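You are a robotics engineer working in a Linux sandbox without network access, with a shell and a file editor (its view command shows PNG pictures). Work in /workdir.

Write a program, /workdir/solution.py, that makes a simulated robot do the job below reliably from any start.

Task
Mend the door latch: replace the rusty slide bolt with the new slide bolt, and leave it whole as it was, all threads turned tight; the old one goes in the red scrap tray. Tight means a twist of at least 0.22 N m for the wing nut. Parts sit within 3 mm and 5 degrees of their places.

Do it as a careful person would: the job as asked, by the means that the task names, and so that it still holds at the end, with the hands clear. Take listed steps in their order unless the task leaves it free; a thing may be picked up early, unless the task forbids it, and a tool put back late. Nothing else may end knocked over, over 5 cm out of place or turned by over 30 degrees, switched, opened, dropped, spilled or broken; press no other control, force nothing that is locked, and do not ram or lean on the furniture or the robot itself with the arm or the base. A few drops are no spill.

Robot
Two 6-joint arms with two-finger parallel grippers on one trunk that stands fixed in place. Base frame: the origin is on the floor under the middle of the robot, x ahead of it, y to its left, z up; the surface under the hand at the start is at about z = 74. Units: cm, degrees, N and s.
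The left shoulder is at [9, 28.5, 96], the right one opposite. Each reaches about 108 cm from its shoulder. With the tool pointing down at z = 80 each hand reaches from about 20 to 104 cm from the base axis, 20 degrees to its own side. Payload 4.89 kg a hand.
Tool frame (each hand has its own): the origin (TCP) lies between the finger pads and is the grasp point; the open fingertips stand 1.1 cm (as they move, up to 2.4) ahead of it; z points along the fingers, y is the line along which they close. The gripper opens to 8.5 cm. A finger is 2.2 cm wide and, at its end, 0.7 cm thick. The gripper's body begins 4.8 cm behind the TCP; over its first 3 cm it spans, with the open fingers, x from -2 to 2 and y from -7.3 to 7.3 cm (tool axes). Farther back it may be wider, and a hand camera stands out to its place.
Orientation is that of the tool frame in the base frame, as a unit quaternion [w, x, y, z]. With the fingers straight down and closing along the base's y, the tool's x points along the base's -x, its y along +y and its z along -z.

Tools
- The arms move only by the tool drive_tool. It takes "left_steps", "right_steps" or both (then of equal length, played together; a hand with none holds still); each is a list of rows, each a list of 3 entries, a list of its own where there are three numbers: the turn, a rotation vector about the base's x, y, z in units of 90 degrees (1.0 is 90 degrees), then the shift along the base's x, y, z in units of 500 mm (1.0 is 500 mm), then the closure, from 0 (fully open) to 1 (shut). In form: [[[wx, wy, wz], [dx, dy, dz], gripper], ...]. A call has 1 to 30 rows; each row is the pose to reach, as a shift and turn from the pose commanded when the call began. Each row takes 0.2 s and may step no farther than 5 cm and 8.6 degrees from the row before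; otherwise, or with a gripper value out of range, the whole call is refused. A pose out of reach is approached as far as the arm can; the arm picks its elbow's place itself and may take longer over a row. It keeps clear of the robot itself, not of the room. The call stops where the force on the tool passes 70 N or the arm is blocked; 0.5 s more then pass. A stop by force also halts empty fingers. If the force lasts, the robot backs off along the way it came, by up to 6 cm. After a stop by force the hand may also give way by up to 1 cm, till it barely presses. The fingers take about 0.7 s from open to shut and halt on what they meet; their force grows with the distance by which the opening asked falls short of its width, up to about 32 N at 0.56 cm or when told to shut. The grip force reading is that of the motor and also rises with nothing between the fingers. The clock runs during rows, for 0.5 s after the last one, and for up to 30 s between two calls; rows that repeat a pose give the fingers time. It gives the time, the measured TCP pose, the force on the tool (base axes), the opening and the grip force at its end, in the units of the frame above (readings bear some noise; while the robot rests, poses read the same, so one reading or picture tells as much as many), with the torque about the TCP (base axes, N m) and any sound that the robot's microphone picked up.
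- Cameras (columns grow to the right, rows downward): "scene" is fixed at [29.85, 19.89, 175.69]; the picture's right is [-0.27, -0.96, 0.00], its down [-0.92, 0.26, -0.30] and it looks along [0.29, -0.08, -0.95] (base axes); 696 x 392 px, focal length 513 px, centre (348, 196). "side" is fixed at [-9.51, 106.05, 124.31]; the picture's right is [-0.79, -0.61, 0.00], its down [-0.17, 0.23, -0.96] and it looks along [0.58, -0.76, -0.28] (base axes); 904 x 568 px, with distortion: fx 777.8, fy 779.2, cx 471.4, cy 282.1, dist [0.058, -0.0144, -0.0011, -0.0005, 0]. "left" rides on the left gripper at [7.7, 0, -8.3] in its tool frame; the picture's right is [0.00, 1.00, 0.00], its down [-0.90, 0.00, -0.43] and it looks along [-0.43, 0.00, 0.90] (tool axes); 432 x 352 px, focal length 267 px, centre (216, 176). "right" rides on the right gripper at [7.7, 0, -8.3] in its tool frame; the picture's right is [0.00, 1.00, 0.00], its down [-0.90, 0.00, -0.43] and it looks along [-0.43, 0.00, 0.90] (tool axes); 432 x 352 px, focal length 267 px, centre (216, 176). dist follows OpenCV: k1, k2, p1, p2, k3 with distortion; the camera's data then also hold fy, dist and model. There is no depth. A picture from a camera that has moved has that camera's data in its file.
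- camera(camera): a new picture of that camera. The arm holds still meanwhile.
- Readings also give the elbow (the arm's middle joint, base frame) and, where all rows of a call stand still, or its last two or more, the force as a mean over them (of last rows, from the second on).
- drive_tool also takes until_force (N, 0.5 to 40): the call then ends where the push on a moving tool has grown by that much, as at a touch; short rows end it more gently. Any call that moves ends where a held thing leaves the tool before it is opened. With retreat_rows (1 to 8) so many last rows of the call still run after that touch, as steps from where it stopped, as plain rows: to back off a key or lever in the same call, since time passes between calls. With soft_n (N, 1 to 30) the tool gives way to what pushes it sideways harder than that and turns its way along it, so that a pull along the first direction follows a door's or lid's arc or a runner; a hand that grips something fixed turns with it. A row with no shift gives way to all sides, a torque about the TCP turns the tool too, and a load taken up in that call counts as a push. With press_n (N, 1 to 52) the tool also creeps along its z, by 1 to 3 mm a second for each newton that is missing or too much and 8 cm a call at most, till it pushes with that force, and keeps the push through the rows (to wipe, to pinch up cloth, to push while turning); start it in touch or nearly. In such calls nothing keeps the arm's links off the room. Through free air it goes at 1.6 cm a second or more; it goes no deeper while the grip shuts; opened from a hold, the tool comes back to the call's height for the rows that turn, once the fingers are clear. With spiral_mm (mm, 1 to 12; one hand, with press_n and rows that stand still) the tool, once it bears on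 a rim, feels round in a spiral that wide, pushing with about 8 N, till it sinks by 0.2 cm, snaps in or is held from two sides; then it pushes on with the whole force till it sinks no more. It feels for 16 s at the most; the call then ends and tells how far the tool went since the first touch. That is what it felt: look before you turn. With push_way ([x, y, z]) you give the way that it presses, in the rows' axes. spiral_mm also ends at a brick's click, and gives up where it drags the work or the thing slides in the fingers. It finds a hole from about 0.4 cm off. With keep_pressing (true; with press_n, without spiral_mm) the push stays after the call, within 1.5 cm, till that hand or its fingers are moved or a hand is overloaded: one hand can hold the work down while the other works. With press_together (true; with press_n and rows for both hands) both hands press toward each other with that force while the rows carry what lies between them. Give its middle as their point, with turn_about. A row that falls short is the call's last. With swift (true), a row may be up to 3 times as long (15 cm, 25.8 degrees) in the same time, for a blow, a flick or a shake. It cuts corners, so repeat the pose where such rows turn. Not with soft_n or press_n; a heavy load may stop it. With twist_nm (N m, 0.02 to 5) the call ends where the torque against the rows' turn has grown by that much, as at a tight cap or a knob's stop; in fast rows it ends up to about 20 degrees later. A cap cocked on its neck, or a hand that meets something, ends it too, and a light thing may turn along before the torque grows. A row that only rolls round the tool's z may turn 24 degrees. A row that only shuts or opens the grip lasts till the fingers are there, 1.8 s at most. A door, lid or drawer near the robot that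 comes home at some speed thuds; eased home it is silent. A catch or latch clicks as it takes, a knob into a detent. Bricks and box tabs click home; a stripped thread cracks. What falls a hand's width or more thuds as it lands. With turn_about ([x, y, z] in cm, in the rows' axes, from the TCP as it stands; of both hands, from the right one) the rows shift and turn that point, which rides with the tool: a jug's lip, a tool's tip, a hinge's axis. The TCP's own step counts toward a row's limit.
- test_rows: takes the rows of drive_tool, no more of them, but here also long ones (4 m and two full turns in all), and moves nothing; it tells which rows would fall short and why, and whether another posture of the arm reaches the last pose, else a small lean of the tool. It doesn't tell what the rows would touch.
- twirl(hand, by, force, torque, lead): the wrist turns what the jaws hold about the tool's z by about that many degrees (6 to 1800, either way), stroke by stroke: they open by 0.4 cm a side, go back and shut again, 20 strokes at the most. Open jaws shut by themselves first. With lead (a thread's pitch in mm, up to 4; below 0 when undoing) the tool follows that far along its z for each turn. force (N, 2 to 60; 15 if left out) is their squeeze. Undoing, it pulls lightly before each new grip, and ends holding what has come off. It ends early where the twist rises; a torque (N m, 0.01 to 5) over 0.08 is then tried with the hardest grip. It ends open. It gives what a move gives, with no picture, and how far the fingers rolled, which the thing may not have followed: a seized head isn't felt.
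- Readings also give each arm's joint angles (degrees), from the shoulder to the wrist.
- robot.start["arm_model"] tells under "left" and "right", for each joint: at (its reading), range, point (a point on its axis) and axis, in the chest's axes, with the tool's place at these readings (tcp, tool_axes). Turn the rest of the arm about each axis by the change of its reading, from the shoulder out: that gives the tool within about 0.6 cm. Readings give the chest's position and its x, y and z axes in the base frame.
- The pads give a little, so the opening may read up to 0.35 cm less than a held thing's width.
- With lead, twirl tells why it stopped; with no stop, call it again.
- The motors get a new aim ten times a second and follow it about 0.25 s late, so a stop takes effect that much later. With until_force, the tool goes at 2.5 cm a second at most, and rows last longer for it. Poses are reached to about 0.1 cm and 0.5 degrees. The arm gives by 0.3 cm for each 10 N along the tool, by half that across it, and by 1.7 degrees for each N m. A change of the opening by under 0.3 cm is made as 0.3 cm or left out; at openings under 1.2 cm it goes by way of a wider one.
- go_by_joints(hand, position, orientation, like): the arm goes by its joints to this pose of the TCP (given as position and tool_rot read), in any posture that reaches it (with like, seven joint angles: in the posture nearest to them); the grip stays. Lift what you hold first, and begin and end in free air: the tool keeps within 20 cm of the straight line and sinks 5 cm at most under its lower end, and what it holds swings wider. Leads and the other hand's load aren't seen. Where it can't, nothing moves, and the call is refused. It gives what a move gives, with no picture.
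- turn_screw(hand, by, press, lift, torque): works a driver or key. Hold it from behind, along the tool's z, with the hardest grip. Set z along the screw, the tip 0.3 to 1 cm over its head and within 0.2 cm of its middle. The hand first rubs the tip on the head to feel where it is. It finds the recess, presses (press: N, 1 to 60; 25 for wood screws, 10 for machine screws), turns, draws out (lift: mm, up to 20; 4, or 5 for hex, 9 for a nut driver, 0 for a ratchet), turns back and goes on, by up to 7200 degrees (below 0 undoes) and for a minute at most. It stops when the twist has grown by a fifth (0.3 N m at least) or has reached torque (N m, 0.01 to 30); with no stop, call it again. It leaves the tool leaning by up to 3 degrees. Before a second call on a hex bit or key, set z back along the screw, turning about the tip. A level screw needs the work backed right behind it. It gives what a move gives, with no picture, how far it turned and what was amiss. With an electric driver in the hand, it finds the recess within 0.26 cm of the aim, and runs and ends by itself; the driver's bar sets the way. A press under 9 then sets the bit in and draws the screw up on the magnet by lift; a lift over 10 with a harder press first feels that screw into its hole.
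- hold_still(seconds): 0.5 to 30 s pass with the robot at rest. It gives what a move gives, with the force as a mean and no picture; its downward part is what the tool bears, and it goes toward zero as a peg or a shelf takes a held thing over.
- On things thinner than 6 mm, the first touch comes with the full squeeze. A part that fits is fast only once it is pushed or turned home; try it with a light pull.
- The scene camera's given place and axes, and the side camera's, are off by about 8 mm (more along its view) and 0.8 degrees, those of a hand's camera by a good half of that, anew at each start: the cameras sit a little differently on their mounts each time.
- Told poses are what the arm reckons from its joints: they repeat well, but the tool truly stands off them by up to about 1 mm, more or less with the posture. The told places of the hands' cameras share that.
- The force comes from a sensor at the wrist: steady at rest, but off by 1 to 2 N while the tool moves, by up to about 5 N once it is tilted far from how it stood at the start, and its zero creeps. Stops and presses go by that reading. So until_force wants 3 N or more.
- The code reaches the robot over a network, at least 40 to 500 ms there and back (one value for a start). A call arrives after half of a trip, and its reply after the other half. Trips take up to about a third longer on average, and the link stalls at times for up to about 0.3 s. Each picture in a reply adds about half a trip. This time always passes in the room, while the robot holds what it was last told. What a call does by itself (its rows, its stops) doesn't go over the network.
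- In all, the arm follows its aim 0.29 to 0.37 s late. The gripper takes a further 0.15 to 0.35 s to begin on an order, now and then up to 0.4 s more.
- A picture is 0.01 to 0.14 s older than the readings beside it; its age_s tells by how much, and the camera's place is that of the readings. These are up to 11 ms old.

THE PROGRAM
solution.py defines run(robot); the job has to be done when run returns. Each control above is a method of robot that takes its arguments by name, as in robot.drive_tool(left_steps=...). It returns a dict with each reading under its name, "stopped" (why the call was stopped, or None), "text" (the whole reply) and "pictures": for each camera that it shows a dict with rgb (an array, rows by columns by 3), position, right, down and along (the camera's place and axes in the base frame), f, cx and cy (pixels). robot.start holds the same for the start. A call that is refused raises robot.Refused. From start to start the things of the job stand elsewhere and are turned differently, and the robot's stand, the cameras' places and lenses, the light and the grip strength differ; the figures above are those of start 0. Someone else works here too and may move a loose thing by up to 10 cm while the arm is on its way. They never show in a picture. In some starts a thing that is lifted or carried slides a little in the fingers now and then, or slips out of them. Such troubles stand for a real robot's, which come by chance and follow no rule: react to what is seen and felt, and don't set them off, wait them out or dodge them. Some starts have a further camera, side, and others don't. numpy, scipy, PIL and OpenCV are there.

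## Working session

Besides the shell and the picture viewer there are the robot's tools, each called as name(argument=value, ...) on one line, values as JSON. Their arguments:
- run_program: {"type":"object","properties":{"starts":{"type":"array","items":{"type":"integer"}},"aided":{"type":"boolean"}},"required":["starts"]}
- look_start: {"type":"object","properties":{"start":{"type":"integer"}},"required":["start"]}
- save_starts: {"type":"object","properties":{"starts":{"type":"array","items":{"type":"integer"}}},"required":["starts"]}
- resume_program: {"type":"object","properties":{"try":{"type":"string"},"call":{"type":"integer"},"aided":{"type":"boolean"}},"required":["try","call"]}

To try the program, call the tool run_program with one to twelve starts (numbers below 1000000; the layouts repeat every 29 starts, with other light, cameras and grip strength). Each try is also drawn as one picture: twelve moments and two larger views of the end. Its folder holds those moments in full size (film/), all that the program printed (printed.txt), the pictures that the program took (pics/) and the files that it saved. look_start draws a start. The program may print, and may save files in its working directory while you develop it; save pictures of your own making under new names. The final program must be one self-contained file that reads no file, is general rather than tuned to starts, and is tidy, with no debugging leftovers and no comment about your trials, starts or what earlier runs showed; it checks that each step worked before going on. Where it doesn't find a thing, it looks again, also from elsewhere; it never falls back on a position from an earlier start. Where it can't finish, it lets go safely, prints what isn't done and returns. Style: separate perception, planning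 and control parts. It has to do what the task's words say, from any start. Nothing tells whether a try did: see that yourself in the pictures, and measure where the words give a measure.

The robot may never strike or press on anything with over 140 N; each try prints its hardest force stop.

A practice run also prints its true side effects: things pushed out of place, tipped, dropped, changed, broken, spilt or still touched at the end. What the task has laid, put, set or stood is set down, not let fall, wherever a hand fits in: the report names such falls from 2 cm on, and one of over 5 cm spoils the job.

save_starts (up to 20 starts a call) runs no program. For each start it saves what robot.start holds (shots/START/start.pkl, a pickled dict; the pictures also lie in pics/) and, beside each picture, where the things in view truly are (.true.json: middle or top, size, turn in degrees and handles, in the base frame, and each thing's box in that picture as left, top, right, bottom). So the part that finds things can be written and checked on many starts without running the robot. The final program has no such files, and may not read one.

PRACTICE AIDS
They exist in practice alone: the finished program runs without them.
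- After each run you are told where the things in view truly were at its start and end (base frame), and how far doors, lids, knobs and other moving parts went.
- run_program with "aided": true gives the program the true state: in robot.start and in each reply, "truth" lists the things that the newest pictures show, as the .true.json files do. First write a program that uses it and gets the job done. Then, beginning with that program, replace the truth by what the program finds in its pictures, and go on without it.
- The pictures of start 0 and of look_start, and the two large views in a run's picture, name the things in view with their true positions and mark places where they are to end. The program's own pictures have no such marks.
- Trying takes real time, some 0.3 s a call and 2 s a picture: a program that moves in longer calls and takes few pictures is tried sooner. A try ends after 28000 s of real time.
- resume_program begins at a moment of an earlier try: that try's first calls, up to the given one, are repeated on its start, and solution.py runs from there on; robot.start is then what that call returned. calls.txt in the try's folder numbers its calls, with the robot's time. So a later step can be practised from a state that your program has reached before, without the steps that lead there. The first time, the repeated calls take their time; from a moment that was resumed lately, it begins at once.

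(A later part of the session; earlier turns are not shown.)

View /workdir/v/a.png

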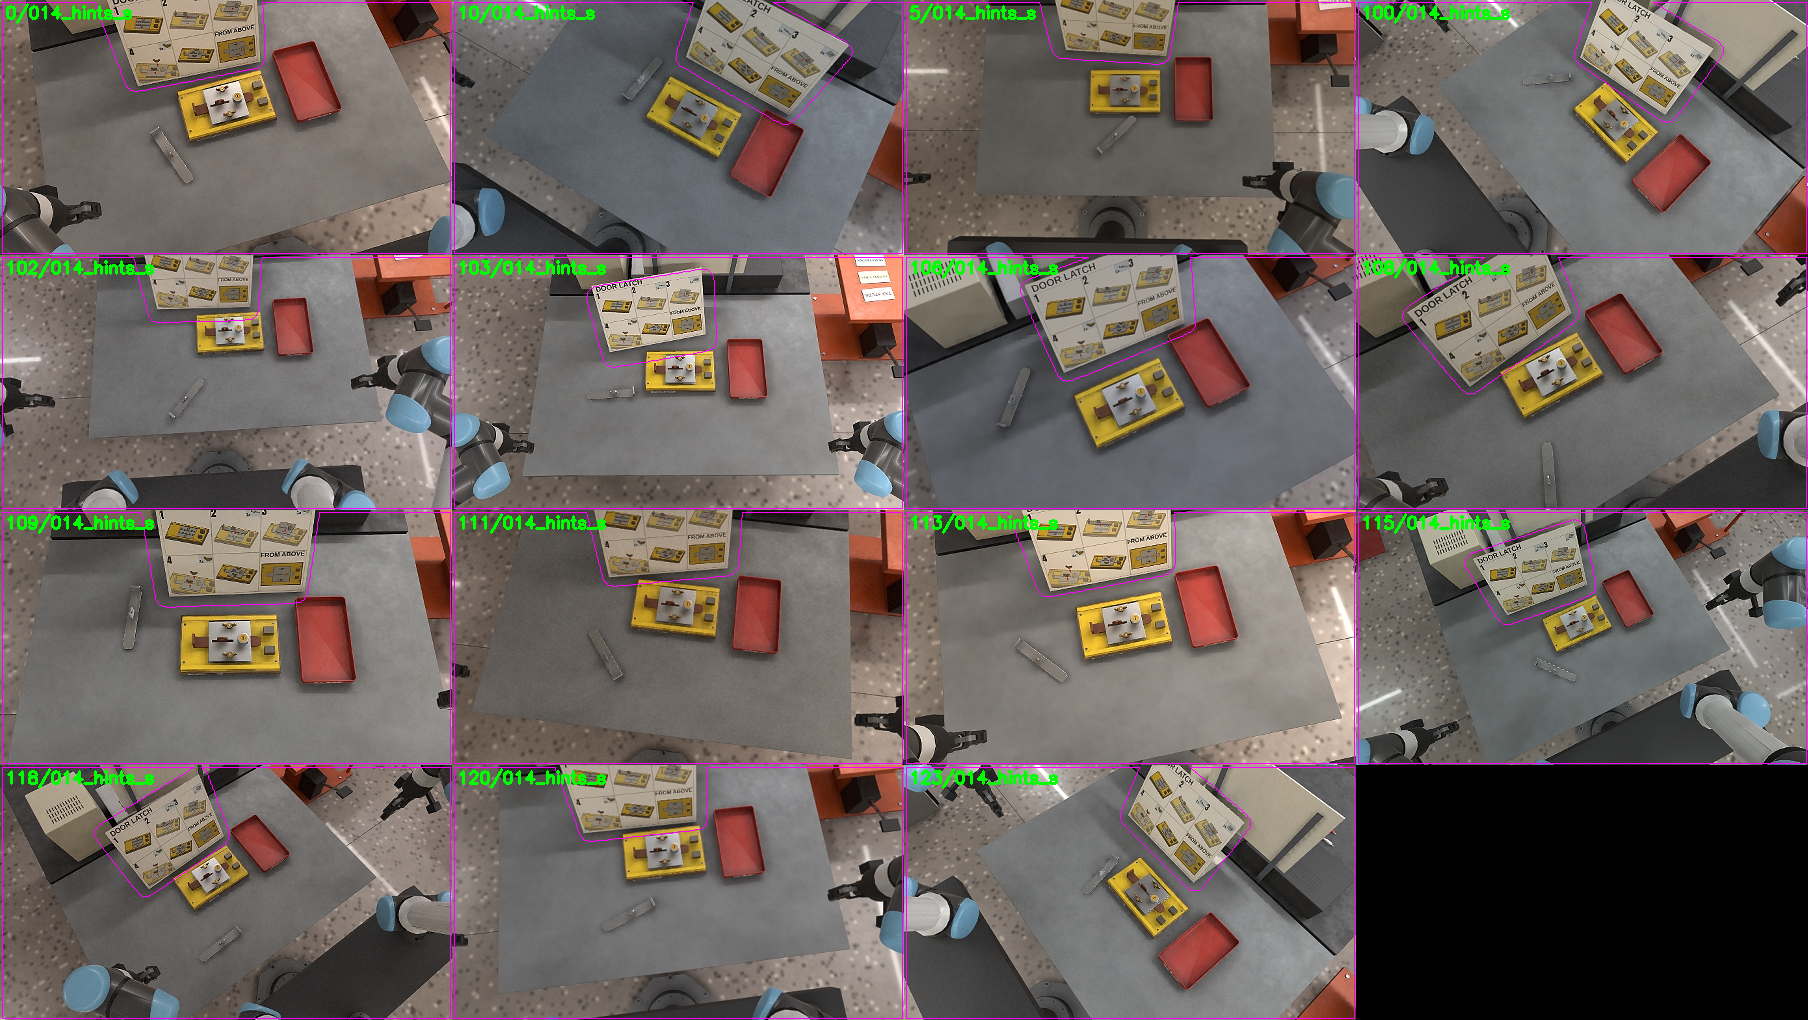

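```bash
cd /workdir; ls; wc -l src/*; cat dev/mk.sh; cat src/00_head.py src/10_geometry.py src/20_models.py
```

```text
dev
pics
runs
shots
solution.py
src
start0
v
   12 src/00_head.py
  189 src/10_geometry.py
  197 src/20_models.py
  370 src/30_perception.py
  224 src/40_planning.py
  106 src/50_control.py
  494 src/60_job.py
 1592 total
#!/bin/bash
cd /workdir
cat src/*.py > solution.py
if [ "$1" != final ]; then cat dev/wrap.py "$@" >> solution.py; fi
python3 -m py_compile solution.py && wc -l solution.py; rm -rf __pycache__
awk 'length>100{print FILENAME": "FNR}' src/*.py
"""Mend the door latch: swap the rusty slide bolt for the new one.

Parts of this file: geometry, models, perception, planning, control, the job.
Units are cm, degrees, N and N m; poses are 4 x 4 matrices in the base frame.
"""
import functools
import itertools

import cv2
import numpy as np
from scipy.spatial.transform import Rotation


# ---------------------------------------------------------------------------
# Geometry
# ---------------------------------------------------------------------------

def pose(x=0.0, y=0.0, z=0.0, yaw=0.0, pitch=0.0, roll=0.0):
    """A pose that is turned about z, then its own y, then its own x."""
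    result = np.eye(4)
    result[:3, :3] = Rotation.from_euler("ZYX", [yaw, pitch, roll], degrees=True).as_matrix()
    result[:3, 3] = x, y, z
    return result


def inverse(frame):
    result = np.eye(4)
    result[:3, :3] = frame[:3, :3].T
    result[:3, 3] = -frame[:3, :3].T @ frame[:3, 3]
    return result


def transform(frame, points):
    return np.asarray(points, float) @ frame[:3, :3].T + frame[:3, 3]


def nudged(frame, shift=(0, 0, 0), turn=(0, 0, 0)):
    """The frame, shifted and turned (rotation vector, radians) along the base's axes."""
    result = frame.copy()
    result[:3, :3] = Rotation.from_rotvec(turn).as_matrix() @ frame[:3, :3]
    result[:3, 3] += shift
    return result


def raised(frame, height):
    return nudged(frame, (0, 0, height))


def yaw_of(frame):
    """The turn about the vertical that is left when the frame's tilt is taken out."""
    return np.degrees(np.arctan2(frame[1, 0] - frame[0, 1], frame[0, 0] + frame[1, 1]))


def tilt_of(frame):
    return np.degrees(np.arccos(np.clip(frame[2, 2], -1, 1)))


def levelled(frame, z):
    return pose(frame[0, 3], frame[1, 3], z, yaw_of(frame))


def wrapped(angle, period=360.0):
    return (angle + period / 2) % period - period / 2


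def distance(a, b):
    return np.linalg.norm(a[:3, 3] - b[:3, 3])


def angle_between(a, b):
    return np.degrees(Rotation.from_matrix(a[:3, :3].T @ b[:3, :3]).magnitude())


def between(a, b, share):
    """A pose on the way from a to b.  The yaw never passes through 180 degrees."""
    def parts(frame):
        yaw = yaw_of(frame)
        tilt = Rotation.from_matrix((pose(yaw=-yaw) @ frame)[:3, :3]).as_rotvec()
        return np.array([*frame[:3, 3], yaw, *tilt])

    mixed = (1 - share) * parts(a) + share * parts(b)
    return pose(*mixed[:4]) @ nudged(np.eye(4), turn=mixed[4:])


def spread(corners, stride, turn=8.0):
    """Poses from the first corner (left out) to the last, at most a stride and a turn apart."""
    poses = []
    for a, b in zip(corners, corners[1:]):
        angle = abs(yaw_of(b) - yaw_of(a))
        angle += angle_between(pose(yaw=-yaw_of(a)) @ a, pose(yaw=-yaw_of(b)) @ b)
        count = int(np.ceil(max(distance(a, b) / stride, angle / turn) - 1e-6))
        poses += [between(a, b, (k + 1) / count) for k in range(count)]
    return poses or [corners[-1]]


def rectangle(x0, x1, y0, y1):
    return np.array([(x0, y0), (x1, y0), (x1, y1), (x0, y1)], float)


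def circle(x, y, radius, corners=16):
    """A polygon whose sides touch the circle at their middles."""
    angles = (np.arange(corners) + 0.5) * 2 * np.pi / corners
    return np.c_[np.cos(angles), np.sin(angles)] * radius / np.cos(np.pi / corners) + (x, y)


def ring(outline, level, axis=2):
    """A flat outline, set at a level along one axis."""
    return np.insert(np.asarray(outline, float), axis, level, axis=1)


class Solid:
    """A convex body between two rings of corners.

    Its edges are rows of (start, end, normal of one face, normal of the other face).
    """

    def __init__(self, first, second):
        self.rings = first, second
        self.corners = np.vstack([first, second])
        middle = self.corners.mean(0)
        count = len(first)

        def plane(a, b, c):
            normal = np.cross(b - a, c - a)
            normal *= np.sign(normal @ (a - middle)) / np.linalg.norm(normal)
            return np.append(normal, normal @ a)

        caps = [plane(r[0], r[count // 3], r[2 * count // 3]) for r in (first, second)]
        sides = [plane(first[i - 1], first[i], second[i]) for i in range(count)]
        self.planes = np.array(caps + sides)
        self.edges = []
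        for i, side in enumerate(sides):
            self.edges += [(first[i - 1], first[i], caps[0][:3], side[:3]),
                           (second[i - 1], second[i], caps[1][:3], side[:3]),
                           (first[i], second[i], side[:3], sides[(i + 1) % count][:3])]


def prism(outline, low, high, axis=2):
    return Solid(ring(outline, low, axis), ring(outline, high, axis))


def box(x0, x1, y0, y1, z0, z1):
    return prism(rectangle(x0, x1, y0, y1), z0, z1)


def mark(outline, level, axis=2, facing=1):
    """The edges of a hole or a patch of colour on a flat face."""
    corners, normal = ring(outline, level, axis), np.eye(3)[axis] * facing
    return [(corners[i - 1], corners[i], normal, normal) for i in range(len(corners))]


class Shape:
    """A rigid thing made of convex solids, with points spread along its edges."""

    def __init__(self, solids, marks=(), spacing=0.4):
        self.solids = solids
        self.corners = np.vstack([solid.corners for solid in solids])
        self.middle = (self.corners.min(0) + self.corners.max(0)) / 2
        self.radius = np.linalg.norm(self.corners - self.middle, axis=1).max()
        self.planes = np.vstack([solid.planes for solid in solids])
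        self.first_planes = np.cumsum([0] + [len(solid.planes) for solid in solids[:-1]])
        rows = []
        for start, end, one, other in [e for solid in solids for e in solid.edges] + list(marks):
            length = np.linalg.norm(end - start)
            count = max(1, round(length / spacing))
            rounded = 0.75 < one @ other < 0.9999
            for share in (np.arange(count) + 0.5) / count:
                rows.append([*(start + share * (end - start)), *(end - start) / length,
                             *one, *other, rounded, min(1, length / count / spacing)])
        rows = np.array(rows)
        self.points, self.tangents = rows[:, 0:3], rows[:, 3:6]
        self.one, self.other = rows[:, 6:9], rows[:, 9:12]
        self.rounded, self.weights = rows[:, 12] > 0, rows[:, 13]

    def surface(self):
        """Points all over the shape's edges and the end faces of its solids."""
        patches = [self.points, self.corners]
        for corners in (corners for solid in self.solids for corners in solid.rings):
            middle = corners.mean(0)
            for a, b in zip(corners, np.roll(corners, 1, axis=0)):
                rim = np.linspace(a, b, int(np.linalg.norm(b - a) / 0.4) + 2)
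                count = int(np.linalg.norm(a - middle) / 0.4) + 2
                patches.append(np.linspace(rim, np.tile(middle, (len(rim), 1)), count))
        return np.vstack([patch.reshape(-1, 3) for patch in patches])

    def facing(self, eye):
        """Which edge points show from the eye; a rounded side shows only as an outline."""
        sight = eye - self.points
        one, other = (sight * self.one).sum(1) > 0, (sight * self.other).sum(1) > 0
        return np.where(self.rounded, one ^ other, one | other)

    def hides(self, eye, points, margin=-0.02):
        """Which points lie behind or in this shape, grown by the margin."""
        room = self.planes[:, 3] + margin - self.planes[:, :3] @ eye
        pace = (points - eye) @ self.planes[:, :3].T
        reached = room / np.where(np.abs(pace) < 1e-9, 1e-9, pace)
        enters = np.maximum.reduceat(np.where(pace <= -1e-9, reached, 0), self.first_planes, 1)
        leaves = np.minimum.reduceat(np.where(pace > -1e-9, reached, 1), self.first_planes, 1)
        return (enters < np.minimum(leaves, 1)).any(1)


# ---------------------------------------------------------------------------
# Models: what the things and the gripper look like
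#
# Each thing's origin is in the middle of its underside.  As assembled, x runs
# from stud to stud and y along the bolt, from its nose to its tab.
# ---------------------------------------------------------------------------

TABLE = 74.0
STUD_OFFSET = 4.4
STUD_TOP = 5.03
BOLT_SEAT = 2.6
COVER_SEAT = 3.42
NUT_SEAT = 3.72
THREAD_START = 4.5
THREAD_PITCH = 0.125
CYLINDER_Y = -3.8
LUG_Y = 1.25
BOLT_Y = 0.75
TRAY_HALF_SIZE = (12.85, 7.35)
TRAY_FLOOR = 0.4
TRAY_RIM = 3.0


def board_parts():
    solids = [box(-8.98, 8.98, -14.28, 14.28, 0, 1.84), box(-8.49, 8.49, -13.99, 13.99, 1.84, 2.3),
              box(-6.2, 6.2, -6.2, 6.2, 2.3, BOLT_SEAT)]
    marks = []
    for side in (-1, 1):
        solids += [box(side * 6.84, side * 8.06, -13.99, 13.99, 2.3, 2.75),
                   box(side * 1.7, side * 2.39, -5.48, 5.48, BOLT_SEAT, 3.37),
                   box(side * 1.94, side * 3.96, -12.74, -9.84, 2.3, 4.6),
                   prism(circle(side * STUD_OFFSET, 0, 0.86, 12), BOLT_SEAT, COVER_SEAT),
                   prism(circle(side * STUD_OFFSET, 0, 0.33, 10), COVER_SEAT, STUD_TOP)]
        for end in (-1, 1):
            marks += mark(circle(side * 5.8, end * 13.12, 0.36, 8), 2.32)
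    return solids, marks


def cover_parts(z=0.0):
    face, top = z + 0.3, z + 2.72
    solids = [box(-6.01, 6.01, -6.01, 6.01, z, face),
              prism(circle(0, CYLINDER_Y, 1.58, 20), face, top)]
    marks = mark(circle(0, CYLINDER_Y, 1.2), top) + mark(rectangle(-0.35, 0.35, -1.07, 5.05), face)
    for side in (-1, 1):
        marks += mark(circle(side * STUD_OFFSET, 0, 0.49, 10), face)
    return solids, marks


def shut_latch_shape():
    (board, screws), (cover, holes) = board_parts(), cover_parts(COVER_SEAT)
    return Shape(board + cover, screws + holes, spacing=0.6)


def bolt_shape():
    half_bar = [(1.0, -9.73), (1.58, -8.58), (1.58, 9.73)]
    half_lug = [(1.48, 0.64), (1.48, 3.08), (1.36, 3.54), (1.02, 3.88), (0.56, 4.0)]
    bar = half_bar + [(-x, y) for x, y in half_bar[::-1]]
    lug = np.array(half_lug + [(-y, z) for y, z in half_lug[::-1]]) + (LUG_Y, 0)
    solids = [prism(bar, 0, 0.64), box(-1.58, 1.58, 9.08, 9.73, 0.64, 3.45),
              prism(lug, -0.2, 0.2, 0)]
    hole = circle(LUG_Y, 2.72, 0.56, 8)
    return Shape(solids, mark(hole, 0.2, 0, 1) + mark(hole, -0.2, 0, -1))


def nut_shape():
    wing = np.array([(0.6, 0.17), (1.1, 0.17), (2.04, 1.2), (2.02, 1.75), (1.86, 2.12),
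                     (1.21, 2.08), (0.63, 1.07)])
    solids = [prism(circle(0, 0, 0.835), 0, 1.07)]
    solids += [prism(wing * (side, 1), -0.16, 0.16, 0) for side in (-1, 1)]
    bore = circle(0, 0, 0.4, 10)
    return Shape(solids, mark(bore, 1.07) + mark(bore, 0, 2, -1), spacing=0.25)


def tray_shape():
    (x, y), wall = TRAY_HALF_SIZE, 0.35
    solids = [box(-x, x, -y, y, 0, TRAY_FLOOR)]
    for side in (-1, 1):
        solids += [box(-x, x, side * (y - wall), side * y, TRAY_FLOOR, TRAY_RIM),
                   box(side * (x - wall), side * x, wall - y, y - wall, TRAY_FLOOR, TRAY_RIM)]
    return Shape(solids, spacing=1.0)


def leaflet_shape():
    """The instruction sheet, which leans back behind the latch.  Its origin is at its foot."""
    face = np.array([(0, -21, 0), (0, 21, 0), (13.4, 21, 26.5), (13.4, -21, 26.5)], float)
    return Shape([Solid(face, face + (0.3, 0, 0))], spacing=1.0)


def fingertip_level(opening):
    return -np.interp(opening, [1.7, 3.0, 4.2, 6.5, 8.5], [2.36, 2.30, 2.16, 1.75, 1.05])


@functools.lru_cache(maxsize=None)
def gripper_shape(opening, camera=False):
    """The gripper in the hand's frame: z up along the fingers, y the way they close."""
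    tip, inner = fingertip_level(opening), opening / 2
    solids = [box(-2.0, 2.0, -4.5, 4.5, 4.8, 9.0)]
    for side in (-1, 1):
        link = np.array([(inner + 0.1, tip + 3.9), (inner + 0.9, tip + 2.7),
                         (inner + 2.2, tip + 3.7), (inner + 4.0, tip + 6.3), (inner + 4.0, 7.5),
                         (inner + 0.1, 7.5)])
        solids += [box(-1.1, 1.1, side * inner, side * (inner + 0.75), tip, tip + 3.9),
                   prism(link * (side, 1), -1.4, 1.4, 0)]
    if camera:
        solids.append(box(-10.5, -2.0, -2.5, 2.5, 7.0, 12.0))
    return Shape(solids, spacing=0.6)


class Grasp:
    """A way to hold a thing: the hand's pose in the thing's frame, and the width it grips."""

    def __init__(self, hand, pinch, width, drawback=0.0):
        self.hand, self.pinch, self.drawback = hand, np.array(pinch, float), drawback
        self.width, self.opening = width, max(width + 1.5, 2.5)


def upright_grasps(pinch, width, yaws, leans, drawback_across=0.0):
    return [Grasp(pose(*pinch, yaw, lean) @ pose(z=1.2 + 1.1 * np.tan(np.radians(abs(lean)))),
                  pinch, width, abs(lean) + drawback_across * abs(np.sin(np.radians(yaw))))
            for yaw in yaws for lean in both_ways(*leans)]


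def patch(xs, ys, z):
    return np.array([(x, y, z) for x in xs for y in ys], float)


def both_ways(*angles):
    return [0, *angles, *(-angle for angle in angles)]


class Thing:
    """A thing of the job, and where it is.

    `period` is the turn after which it looks the same.  `leans` are the pitches and
    rolls in which it may lie after a fall, and `pinches` are pairs of points
    between which it can be gripped then.
    """

    def __init__(self, name, shape, colour, coloured_points, period=360,
                 grasps=(), leans=(), pinches=()):
        self.name, self.shape, self.period = name, shape, period
        self.colour, self.coloured_points = colour, coloured_points
        self.grasps, self.leans, self.pinches = list(grasps), list(leans), np.array(pinches, float)
        self.pose = None

    @property
    def middle(self):
        return transform(self.pose, self.shape.middle)


def bolt(name, colour):
    return Thing(name, bolt_shape(), colour, patch((-0.9, 0.9), (-8, -6, -4, -2, 4.5, 6.5), 0.64),
                 grasps=upright_grasps((0, LUG_Y, 2.9), 0.4, (90, -90), (10, 20, 30)),
                 leans=itertools.product(both_ways(15, 30, 55, 90), both_ways(7, 14, 21)),
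                 pinches=[((0, -1.7, 0), (0, -1.7, 0.64)), ((-1.58, -1.7, 0.3), (1.58, -1.7, 0.3))])


def cover():
    return Thing("cover", Shape(*cover_parts()), "brass", ring(circle(0, CYLINDER_Y, 0.8, 8), 2.72),
                 grasps=upright_grasps((0, CYLINDER_Y, 1.7), 3.2, range(0, 360, 30), (15, 30), 20),
                 leans=itertools.product(both_ways(12, 24, 36), repeat=2))


def wing_nut():
    brass = np.vstack([patch((-0.6, 0.6), (0,), 1.07), patch((0,), (-1.4, 1.4), 1.4)])
    return Thing("wing nut", nut_shape(), "brass", brass, period=180,
                 grasps=upright_grasps((0, 0, 1.52), 1.67, (90, -90), (20,)),
                 leans=itertools.product(both_ways(30, 60, 90, 120, 160), both_ways(25, 50)),
                 pinches=[((0, -2.03, 1.5), (0, 2.03, 1.5)), ((-0.83, 0, 0.6), (0.83, 0, 0.6))])


class Kit:
    """All things of the job."""

    def __init__(self):
        paint = patch((-6, -4.5, 4.5, 6), (-8, 7.5, 10, 12.5), 2.3)
        self.shut_latch = Thing("latch", shut_latch_shape(), "yellow", paint)
        self.board = Thing("latch", Shape(*board_parts(), spacing=0.6), "yellow", paint)
        self.cover, self.nuts = cover(), [wing_nut(), wing_nut()]
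        self.old_bolt, self.new_bolt = bolt("rusty bolt", "rust"), bolt("new bolt", "grey")
        self.tray = Thing("scrap tray", tray_shape(), "red",
                          patch((-11, -4, 4, 11), (-5.5, 5.5), TRAY_FLOOR), period=180)
        self.leaflet = Thing("leaflet", leaflet_shape(), "cream",
                             patch((0.5,), np.linspace(-20, 20, 12), 1.0))

    def besides(self, thing=None):
        """The other things whose places are known."""
        things = [self.board, self.cover, self.old_bolt, self.new_bolt, self.tray, self.leaflet,
                  *self.nuts]
        return [other for other in things if other is not thing and other.pose is not None]

    def levels_for(self, thing, point):
        """The heights at which a thing can lie flat there: on the ground, or in its seat."""
        in_tray = thing is not self.tray and self.tray.pose is not None and np.all(
            np.abs(transform(inverse(self.tray.pose), point)[:2]) < TRAY_HALF_SIZE)
        return TABLE + np.array([TRAY_FLOOR * in_tray, BOLT_SEAT, COVER_SEAT, NUT_SEAT])
```

```bash
cd /workdir; cat src/30_perception.py
```

```text
# ---------------------------------------------------------------------------
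# Perception: from pictures to poses
# ---------------------------------------------------------------------------

DIRECTIONS = 12

# Hue range (degrees) and saturation range of each colour, after white balance.
COLOURS = {"yellow": (43, 62, 0.4, 1), "brass": (26, 44, 0.4, 1), "rust": (3, 24, 0.3, 0.75),
           "red": (-15, 8, 0.4, 1), "cream": (15, 70, 0.08, 1), "grey": (-180, 180, 0, 0.25)}

# How far a fit may move a thing along (cm) and about (degrees) x, y and z.
FREE = (2, 2, 2, 20, 20, 20)
FLAT = (2, 2, 1e-4, 1e-4, 1e-4, 20)
SLIGHT = (0.2, 0.2, 1e-4, 1e-4, 1e-4, 0.5)
MOUNT_PLAY = (0.5, 0.5, 0.7, 0.7, 0.7, 0.7)

# Shares of a thing's edges that must show: to correct its pose, to take it as found,
# and to try no other pose.
LIKELY = 0.42
FOUND = 0.5
SURE = 0.68


class Mount:
    """How a camera truly sits, relative to the place that the robot tells."""

    def __init__(self):
        self.error = np.eye(4)


class View:
    """One picture, with the camera's place and the picture's edges and colours."""

    def __init__(self, picture, mount=None, hand=None, opening=None):
        self.rgb = np.asarray(picture["rgb"])[..., :3].astype(np.float32)
        self.mount = mount or Mount()
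        self.focal, self.centre = picture["f"], np.array([picture["cx"], picture["cy"]]) - 0.5
        self.told = pose(*picture["position"])
        axes = np.column_stack([picture["right"], picture["down"], picture["along"]])
        self.told[:3, :3] = Rotation.from_matrix(axes).as_matrix()

        smooth = cv2.GaussianBlur(np.log(self.rgb + 30), (0, 0), 0.5)
        gx, gy = cv2.Scharr(smooth, -1, 1, 0) / 32, cv2.Scharr(smooth, -1, 0, 1) / 32
        products = np.dstack([(gx * gx).mean(2), (gx * gy).mean(2), (gy * gy).mean(2)])
        self.tensor = cv2.GaussianBlur(products, (0, 0), 0.6)
        self.noise = max(np.sqrt(np.median(products[..., 0] + products[..., 2])), 0.003)

        self.free = np.zeros(self.rgb.shape[:2], np.uint8)
        self.free[3:-3, 3:-3] = 1
        if hand is not None:
            for solid in gripper_shape(round(opening, 1)).solids:
                cv2.fillConvexPoly(self.free, self.outline(transform(hand, solid.corners)), 0)
            self.free = cv2.erode(self.free, np.ones((5, 5), np.uint8))

    @property
    def frame(self):
        return self.told @ self.mount.error

    def project(self, points):
        local = transform(inverse(self.frame), points)
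        return local[..., :2] / np.maximum(local[..., 2:], 0.1) * self.focal + self.centre

    def outline(self, points):
        return cv2.convexHull(np.rint(self.project(points)).astype(np.int32))

    def blank_out(self, thing):
        """Ignore the part of the picture that a thing covers, if its place is known."""
        if thing.pose is not None:
            points = transform(thing.pose, thing.shape.points)
            points = points[transform(inverse(self.frame), points)[:, 2] > 2]
            if len(points):
                outline = self.outline(points)
                cv2.fillConvexPoly(self.free, outline, 0)
                cv2.polylines(self.free, [outline], True, 0, self.free.shape[1] // 30)
        return self

    def cells(self, pixels):
        """Row and column indices; pixels beyond the picture fall on its masked border."""
        height, width = self.free.shape
        index = np.rint(np.clip(pixels, 0, (width - 1, height - 1))).astype(int)
        return index[..., 1], index[..., 0]

    def tinted(self, colour):
        """A map that is 1 where the picture has that colour."""
        rgb = cv2.GaussianBlur(self.rgb, (0, 0), 0.8) + 1
        brightest = rgb.max(2)
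        neutral = (rgb.min(2) > 0.75 * brightest) & (brightest > 60) & (brightest < 240)
        if neutral.sum() > 500:
            rgb /= np.median(rgb[neutral] / brightest[neutral][:, None], axis=0)
        hue, saturation, _ = cv2.split(cv2.cvtColor(rgb, cv2.COLOR_RGB2HSV))
        hue = wrapped(hue)
        low, high, pale, full = COLOURS[colour]
        inside = (hue >= low) & (hue <= high) & (saturation >= pale) & (saturation <= full)
        return inside.astype(np.uint8) * self.free

    def quality(self, strength):
        return strength ** 2 / (strength ** 2 + (3 * self.noise) ** 2)

    def seen_edges(self, thing, place, others):
        """Edge points of a thing at that place that show: points, pixels, normals, weights."""
        shape, eye = thing.shape, self.frame[:3, 3]
        index = np.flatnonzero(shape.facing(transform(inverse(place), eye)))
        points = transform(place, shape.points[index])
        shown = self.free[self.cells(self.project(points))] > 0
        middle = transform(place, shape.middle)
        blockers = [(shape, place)] + [
            (other.shape, other.pose) for other in others
            if np.linalg.norm(other.middle - middle) < other.shape.radius + shape.radius + 4]
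        for blocker, at in blockers:
            local = inverse(at)
            shown[shown] = ~blocker.hides(transform(local, eye), transform(local, points[shown]))
        index, points = index[shown], points[shown]
        pixels = self.project(points)
        along = self.project(points + 0.01 * shape.tangents[index] @ place[:3, :3].T) - pixels
        length = np.linalg.norm(along, axis=1) + 1e-9
        scale = 0.01 * self.focal / np.linalg.norm(points - eye, axis=1)
        weights = shape.weights[index] * np.minimum(length / scale, 1)
        return points, pixels, along[:, ::-1] * (1, -1) / length[:, None], weights

    def nearest_edges(self, pixels, normals, reach):
        """For each pixel: the offset of the likeliest edge along its normal, and its quality."""
        if not len(pixels):
            return np.zeros(0), np.zeros(0)
        steps = np.arange(-reach - 0.5, reach + 0.51, 0.5)
        spots = (pixels[:, None] + steps[:, None] * normals[:, None]).astype(np.float32)
        xx, xy, yy = cv2.split(cv2.remap(self.tensor, spots, None, cv2.INTER_CUBIC))
        nx, ny = normals[:, :1], normals[:, 1:]
        energy = np.maximum(xx * nx * nx + 2 * xy * nx * ny + yy * ny * ny, 0)
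        across = np.sqrt(energy)
        strength = np.maximum(across - np.sqrt(np.maximum(xx + yy - energy, 0)), 0)[:, 1:-1]
        before, at, after = across[:, :-2], across[:, 1:-1], across[:, 2:]
        quality = self.quality(strength) * ((at >= before) & (at > after))
        merit = quality * strength ** 0.3 * np.exp(-0.5 * (steps[1:-1] / (0.6 * reach)) ** 2)
        best = np.arange(len(pixels)), merit.argmax(1)
        bend = np.minimum(before[best] - 2 * at[best] + after[best], -1e-9)
        fine = np.clip(0.25 * (before[best] - after[best]) / bend, -0.25, 0.25)
        return steps[1:-1][best[1]] + fine, quality[best]

    def direction_maps(self, spread, others):
        """Edge evidence for each direction in the picture, without the edges of known things."""
        xx, xy, yy = cv2.split(self.tensor)
        strength = np.sqrt(np.hypot(xx - yy, 2 * xy))
        strength = np.maximum(strength - cv2.GaussianBlur(strength, (0, 0), 4), 0)
        quality = self.quality(1.5 * strength) * self.free
        normal = np.degrees(np.arctan2(2 * xy, xx - yy)) / 2
        explained = np.zeros((DIRECTIONS, *quality.shape), np.uint8)
        for other in others:
            rest = [thing for thing in others if thing is not other]
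            _, pixels, normals, _ = self.seen_edges(other, other.pose, rest)
            for pixel, (nx, ny) in zip(pixels, normals):
                ends = np.rint([pixel - (-5 * ny, 5 * nx), pixel + (-5 * ny, 5 * nx)]).astype(int)
                for turn in (-1, 0, 1):
                    layer = explained[(direction_of(-ny, nx) + turn) % DIRECTIONS]
                    cv2.line(layer, *map(tuple, ends.tolist()), 1, 4)
        kernel = cv2.getStructuringElement(cv2.MORPH_ELLIPSE, (2 * spread + 1,) * 2)
        maps = []
        for k in range(DIRECTIONS):
            off = wrapped(normal + 90 - k * 180 / DIRECTIONS, 180)
            evidence = quality * np.exp(-(off / 20) ** 2) * (1 - 0.8 * explained[k])
            maps.append(cv2.dilate(evidence.astype(np.float32), kernel))
        return np.maximum(maps - 0.7 * np.mean(maps, axis=0), 0)


def direction_of(dx, dy):
    return np.rint(np.arctan2(dy, dx) * DIRECTIONS / np.pi).astype(int) % DIRECTIONS


def twist_pose(twist):
    return nudged(np.eye(4), twist[:3], twist[3:])


def fit(views, thing, start, others, play, reaches=(8, 5, 3, 2, 2), axes=None, mount=None):
    """Move a thing from a rough pose till its edges lie on those in the views.

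    The play is along the given axes, else the base's.  With a mount, that is
    corrected as well.  Returns the thing's pose.
    """
    spreads = np.array([play, MOUNT_PLAY if mount else (1e-6,) * 6], float)
    spreads[:, 3:] = np.radians(spreads[:, 3:])
    prior = 1 / spreads.ravel() ** 2
    pivot = inverse(start) if axes is None else inverse(start) @ axes
    pivot[:3, 3] = thing.shape.middle
    place, state = start, np.zeros(12)
    if mount:
        state[6:] = *mount.error[:3, 3], *Rotation.from_matrix(mount.error[:3, :3]).as_rotvec()
    for reach in reaches:
        rows, offsets, weights = [], [], []
        for view in views:
            points, pixels, normals, weight = view.seen_edges(thing, place, others)
            offset, quality = view.nearest_edges(pixels, normals, reach)
            local = transform(inverse(view.frame), points)
            depth = local[:, 2:]
            slope = np.c_[normals, -(normals * local[:, :2] / depth).sum(1)] * view.focal / depth
            to_thing = inverse(place @ pivot)
            own_slope = slope @ (to_thing @ view.frame)[:3, :3].T
            rows.append(np.c_[own_slope, np.cross(transform(to_thing, points), own_slope),
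                              -slope, -np.cross(local, slope)])
            offsets.append(offset)
            weights.append(weight * quality)
        rows, offsets, weights = np.vstack(rows), np.hstack(offsets), np.hstack(weights)
        step = np.zeros(12)
        for _ in range(5):
            trust = 0.25 * weights / (1 + ((offsets - rows @ step) / max(0.7, reach / 3)) ** 2)
            step = np.linalg.solve(rows.T @ (rows * trust[:, None]) + np.diag(prior),
                                   rows.T @ (trust * offsets) - prior * state)
        state += step
        place = place @ pivot @ twist_pose(step[:6]) @ inverse(pivot)
        if mount:
            mount.error = twist_pose(state[6:])
    return place


def support(views, thing, place, others=()):
    """The share of a thing's edges that the views show where that pose puts them."""
    found = expected = 0.0
    for view in views:
        _, pixels, normals, weights = view.seen_edges(thing, place, others)
        offsets, quality = view.nearest_edges(pixels, normals, 2)
        found += weights @ (quality * np.exp(-(offsets / 1.6) ** 2))
        expected += max(weights.sum(), 0.12 * thing.shape.weights.sum())
    return found / expected


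def colour_share(views, thing, place):
    """The share of a thing's coloured points that have their colour in the views."""
    hits = shown = 0
    for view in views:
        cells = view.cells(view.project(transform(place, thing.coloured_points)))
        hits += view.tinted(thing.colour)[cells].sum()
        shown += view.free[cells].sum()
    return hits / max(shown, 1)


def evidence_volume(views, thing, others, grid, levels):
    """Edge evidence for each level heading, and colour evidence last, at each level and cell."""
    cell = grid[1, 0, 0] - grid[0, 0, 0]
    total = np.zeros((DIRECTIONS + 1, len(levels), *grid.shape[:2]), np.float32)
    count = np.zeros(total.shape[1:], np.float32)
    for view in views:
        middle = grid + (0, 0, np.mean(levels))
        range_ = view.frame[2, 3] - np.mean(levels)
        maps = view.direction_maps(max(1, round(0.7 * cell * view.focal / range_)), others)
        tint = cv2.blur(view.tinted(thing.colour).astype(np.float32), (3, 3))
        pixels, directions = view.project(middle), []
        for angle in np.arange(DIRECTIONS) * np.pi / DIRECTIONS:
            along = view.project(middle + (0.1 * np.cos(angle), 0.1 * np.sin(angle), 0)) - pixels
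            directions.append(direction_of(along[..., 0], along[..., 1]))
        for k, level in enumerate(levels):
            rows, columns = view.cells(view.project(grid + (0, 0, level)))
            free = view.free[rows, columns]
            total[:-1, k] += maps[np.array(directions), rows, columns] * free
            total[-1, k] += tint[rows, columns]
            count[k] += free
    return np.rint(total * 100 / np.maximum(count, 1)).astype(np.uint16)


def search(views, thing, others, centre, radius, turns, heights, cell, keep=8):
    """Rough poses of a thing near a place, best first.

    Each of the turns is tried with the thing's lowest point at each of the
    heights (a range: lowest, highest), all over a square round the centre.
    """
    shape, rise = thing.shape, 0.5
    half, rim = int(radius / cell), int(shape.radius / cell) + 2
    axis = np.arange(-half - rim, half + rim + 1) * cell
    grid = np.stack(np.meshgrid(axis + centre[0], axis + centre[1], [0.0], indexing="ij"), -1)
    turned = [transform(turn, shape.corners - shape.middle)[:, 2] for turn in turns]
    layers = int((heights[1] - heights[0]) / rise) + 1
    levels = heights[0] + rise * np.arange(layers + int(max(map(np.ptp, turned)) / rise) + 1)
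    volume = evidence_volume(views, thing, others, grid[:, :, 0], levels)

    above = np.array([0.0, 0.0, 200.0])
    index = np.flatnonzero(shape.facing(above) & (np.abs(shape.tangents[:, 2]) < 0.5)
                           & ~shape.hides(above, shape.points))
    index = index[np.searchsorted(np.cumsum(shape.weights[index]),
                                  np.linspace(0, shape.weights[index].sum(), 72, False))]
    tinted = np.resize(thing.coloured_points, (24, 3))
    points = np.vstack([shape.points[index], tinted]) - shape.middle

    size, found = 2 * half + 1, []
    for turn, corner_heights in zip(turns, turned):
        offsets = transform(turn, points) - (0, 0, corner_heights.min())
        tangents = transform(turn, shape.tangents[index])
        channels = [*direction_of(tangents[:, 0], tangents[:, 1]), *[DIRECTIONS] * len(tinted)]
        cells = np.rint(offsets / (cell, cell, rise)).astype(int) + (rim, rim, 0)
        score = np.zeros((layers, size, size), np.uint16)
        for channel, (i, j, k) in zip(channels, cells.tolist()):
            score += volume[channel, k:k + layers, i:i + size, j:j + size]
        k, i, j = np.unravel_index(score.argmax(), score.shape)
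        middle = *grid[i + rim, j + rim, 0, :2], levels[k] - corner_heights.min()
        found.append((score.max(), pose(*middle) @ turn @ pose(*-shape.middle)))

    best = []
    for _, place in sorted(found, key=lambda entry: -int(entry[0])):
        if all(distance(place, other) > 1 or angle_between(place, other) > 12 for other in best):
            best.append(place)
            if len(best) == keep:
                break
    return best


def turns_of(thing, leans=((0, 0),)):
    step = 5 if thing.shape.radius > 5 else 15
    return [pose(yaw=yaw, pitch=pitch, roll=roll)
            for pitch, roll in leans for yaw in range(0, thing.period, step)]


def possible(thing, place, others):
    """Whether a thing can be there: not sunk into the table, and not where its twin is."""
    middle = transform(place, thing.shape.middle)
    twins = [other for other in others if other.shape.radius == thing.shape.radius]
    return (transform(place, thing.shape.corners)[:, 2].min() > TABLE - 0.8
            and all(np.linalg.norm(twin.middle - middle) > 1 for twin in twins))


def best_fit(views, thing, starts, others, *how):
    """The support and the pose of the best fit from any of the starts."""
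    places = [fit(views, thing, start, others, *how) for start in starts]
    return max([(support(views, thing, place, others), place) for place in places
                if possible(thing, place, others)], key=lambda entry: entry[0], default=(0.0, None))


def recognise(views, thing, kit, centre, expected=None):
    """A thing's pose from views of the ground round a centre, or None.

    It is sought where it is expected, then upright nearby, then as after a fall.
    """
    cell, others = 0.2 if thing.shape.radius < 5 else 0.35, kit.besides(thing)

    def candidates():
        yield [] if expected is None else [expected]
        yield search(views, thing, others, centre, 12, turns_of(thing), (TABLE, TABLE + 6), cell)
        if thing.leans:
            yield search(views, thing, others, centre, 9, turns_of(thing, thing.leans),
                         (TABLE, TABLE + 4), 1.5 * cell, keep=12)

    score, place = 0.0, None
    for starts in candidates():
        score, place = max((score, place), best_fit(views, thing, starts, others, FREE),
                           key=lambda entry: entry[0])
        if score > SURE:
            break
    if score < FOUND:
        return None
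    levels = kit.levels_for(thing, place[:3, 3])
    level = levels[np.abs(levels - place[2, 3]).argmin()]
    if tilt_of(place) < 8 and abs(level - place[2, 3]) < (0.6 if level == levels[0] else 0.25):
        flat = fit(views, thing, levelled(place, level), others, FLAT, (5, 3, 2, 2))
        if support(views, thing, flat, others) > score - (0.12 if level == levels[0] else 0.05):
            return flat
    return place


def pose_in_hand(view, thing, expected, hand):
    """The support and the pose of a held thing, which may have slid or turned in the fingers."""
    pivot = hand @ pose(z=-1.2)

    def attempt(play, *choices):
        starts = [pivot @ pose(x, 0, -slide, yaw, pitch) @ inverse(pivot) @ expected
                  for x, slide, yaw, pitch in itertools.product(*choices)]
        return best_fit([view], thing, starts, (), play, (7, 4, 3, 2, 2), hand)

    slides = 0.4 * np.arange(6)
    slid = attempt((0.05, 0.1, 0.6, 1e-4, 1e-4, 5), [0], slides, both_ways(3, 12, 22), [0])
    turned = attempt((0.1, 0.1, 0.6, 2, 10, 5), [0], slides[::2], [0], [0])
    if max(slid[0], turned[0]) < 0.55:
        turned = attempt((0.3, 0.1, 1, 2, 10, 10), both_ways(0.5, 1), slides[::2],
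                         both_ways(12), both_ways(8, 20))
    return turned if turned[0] > slid[0] + 0.08 else slid
```

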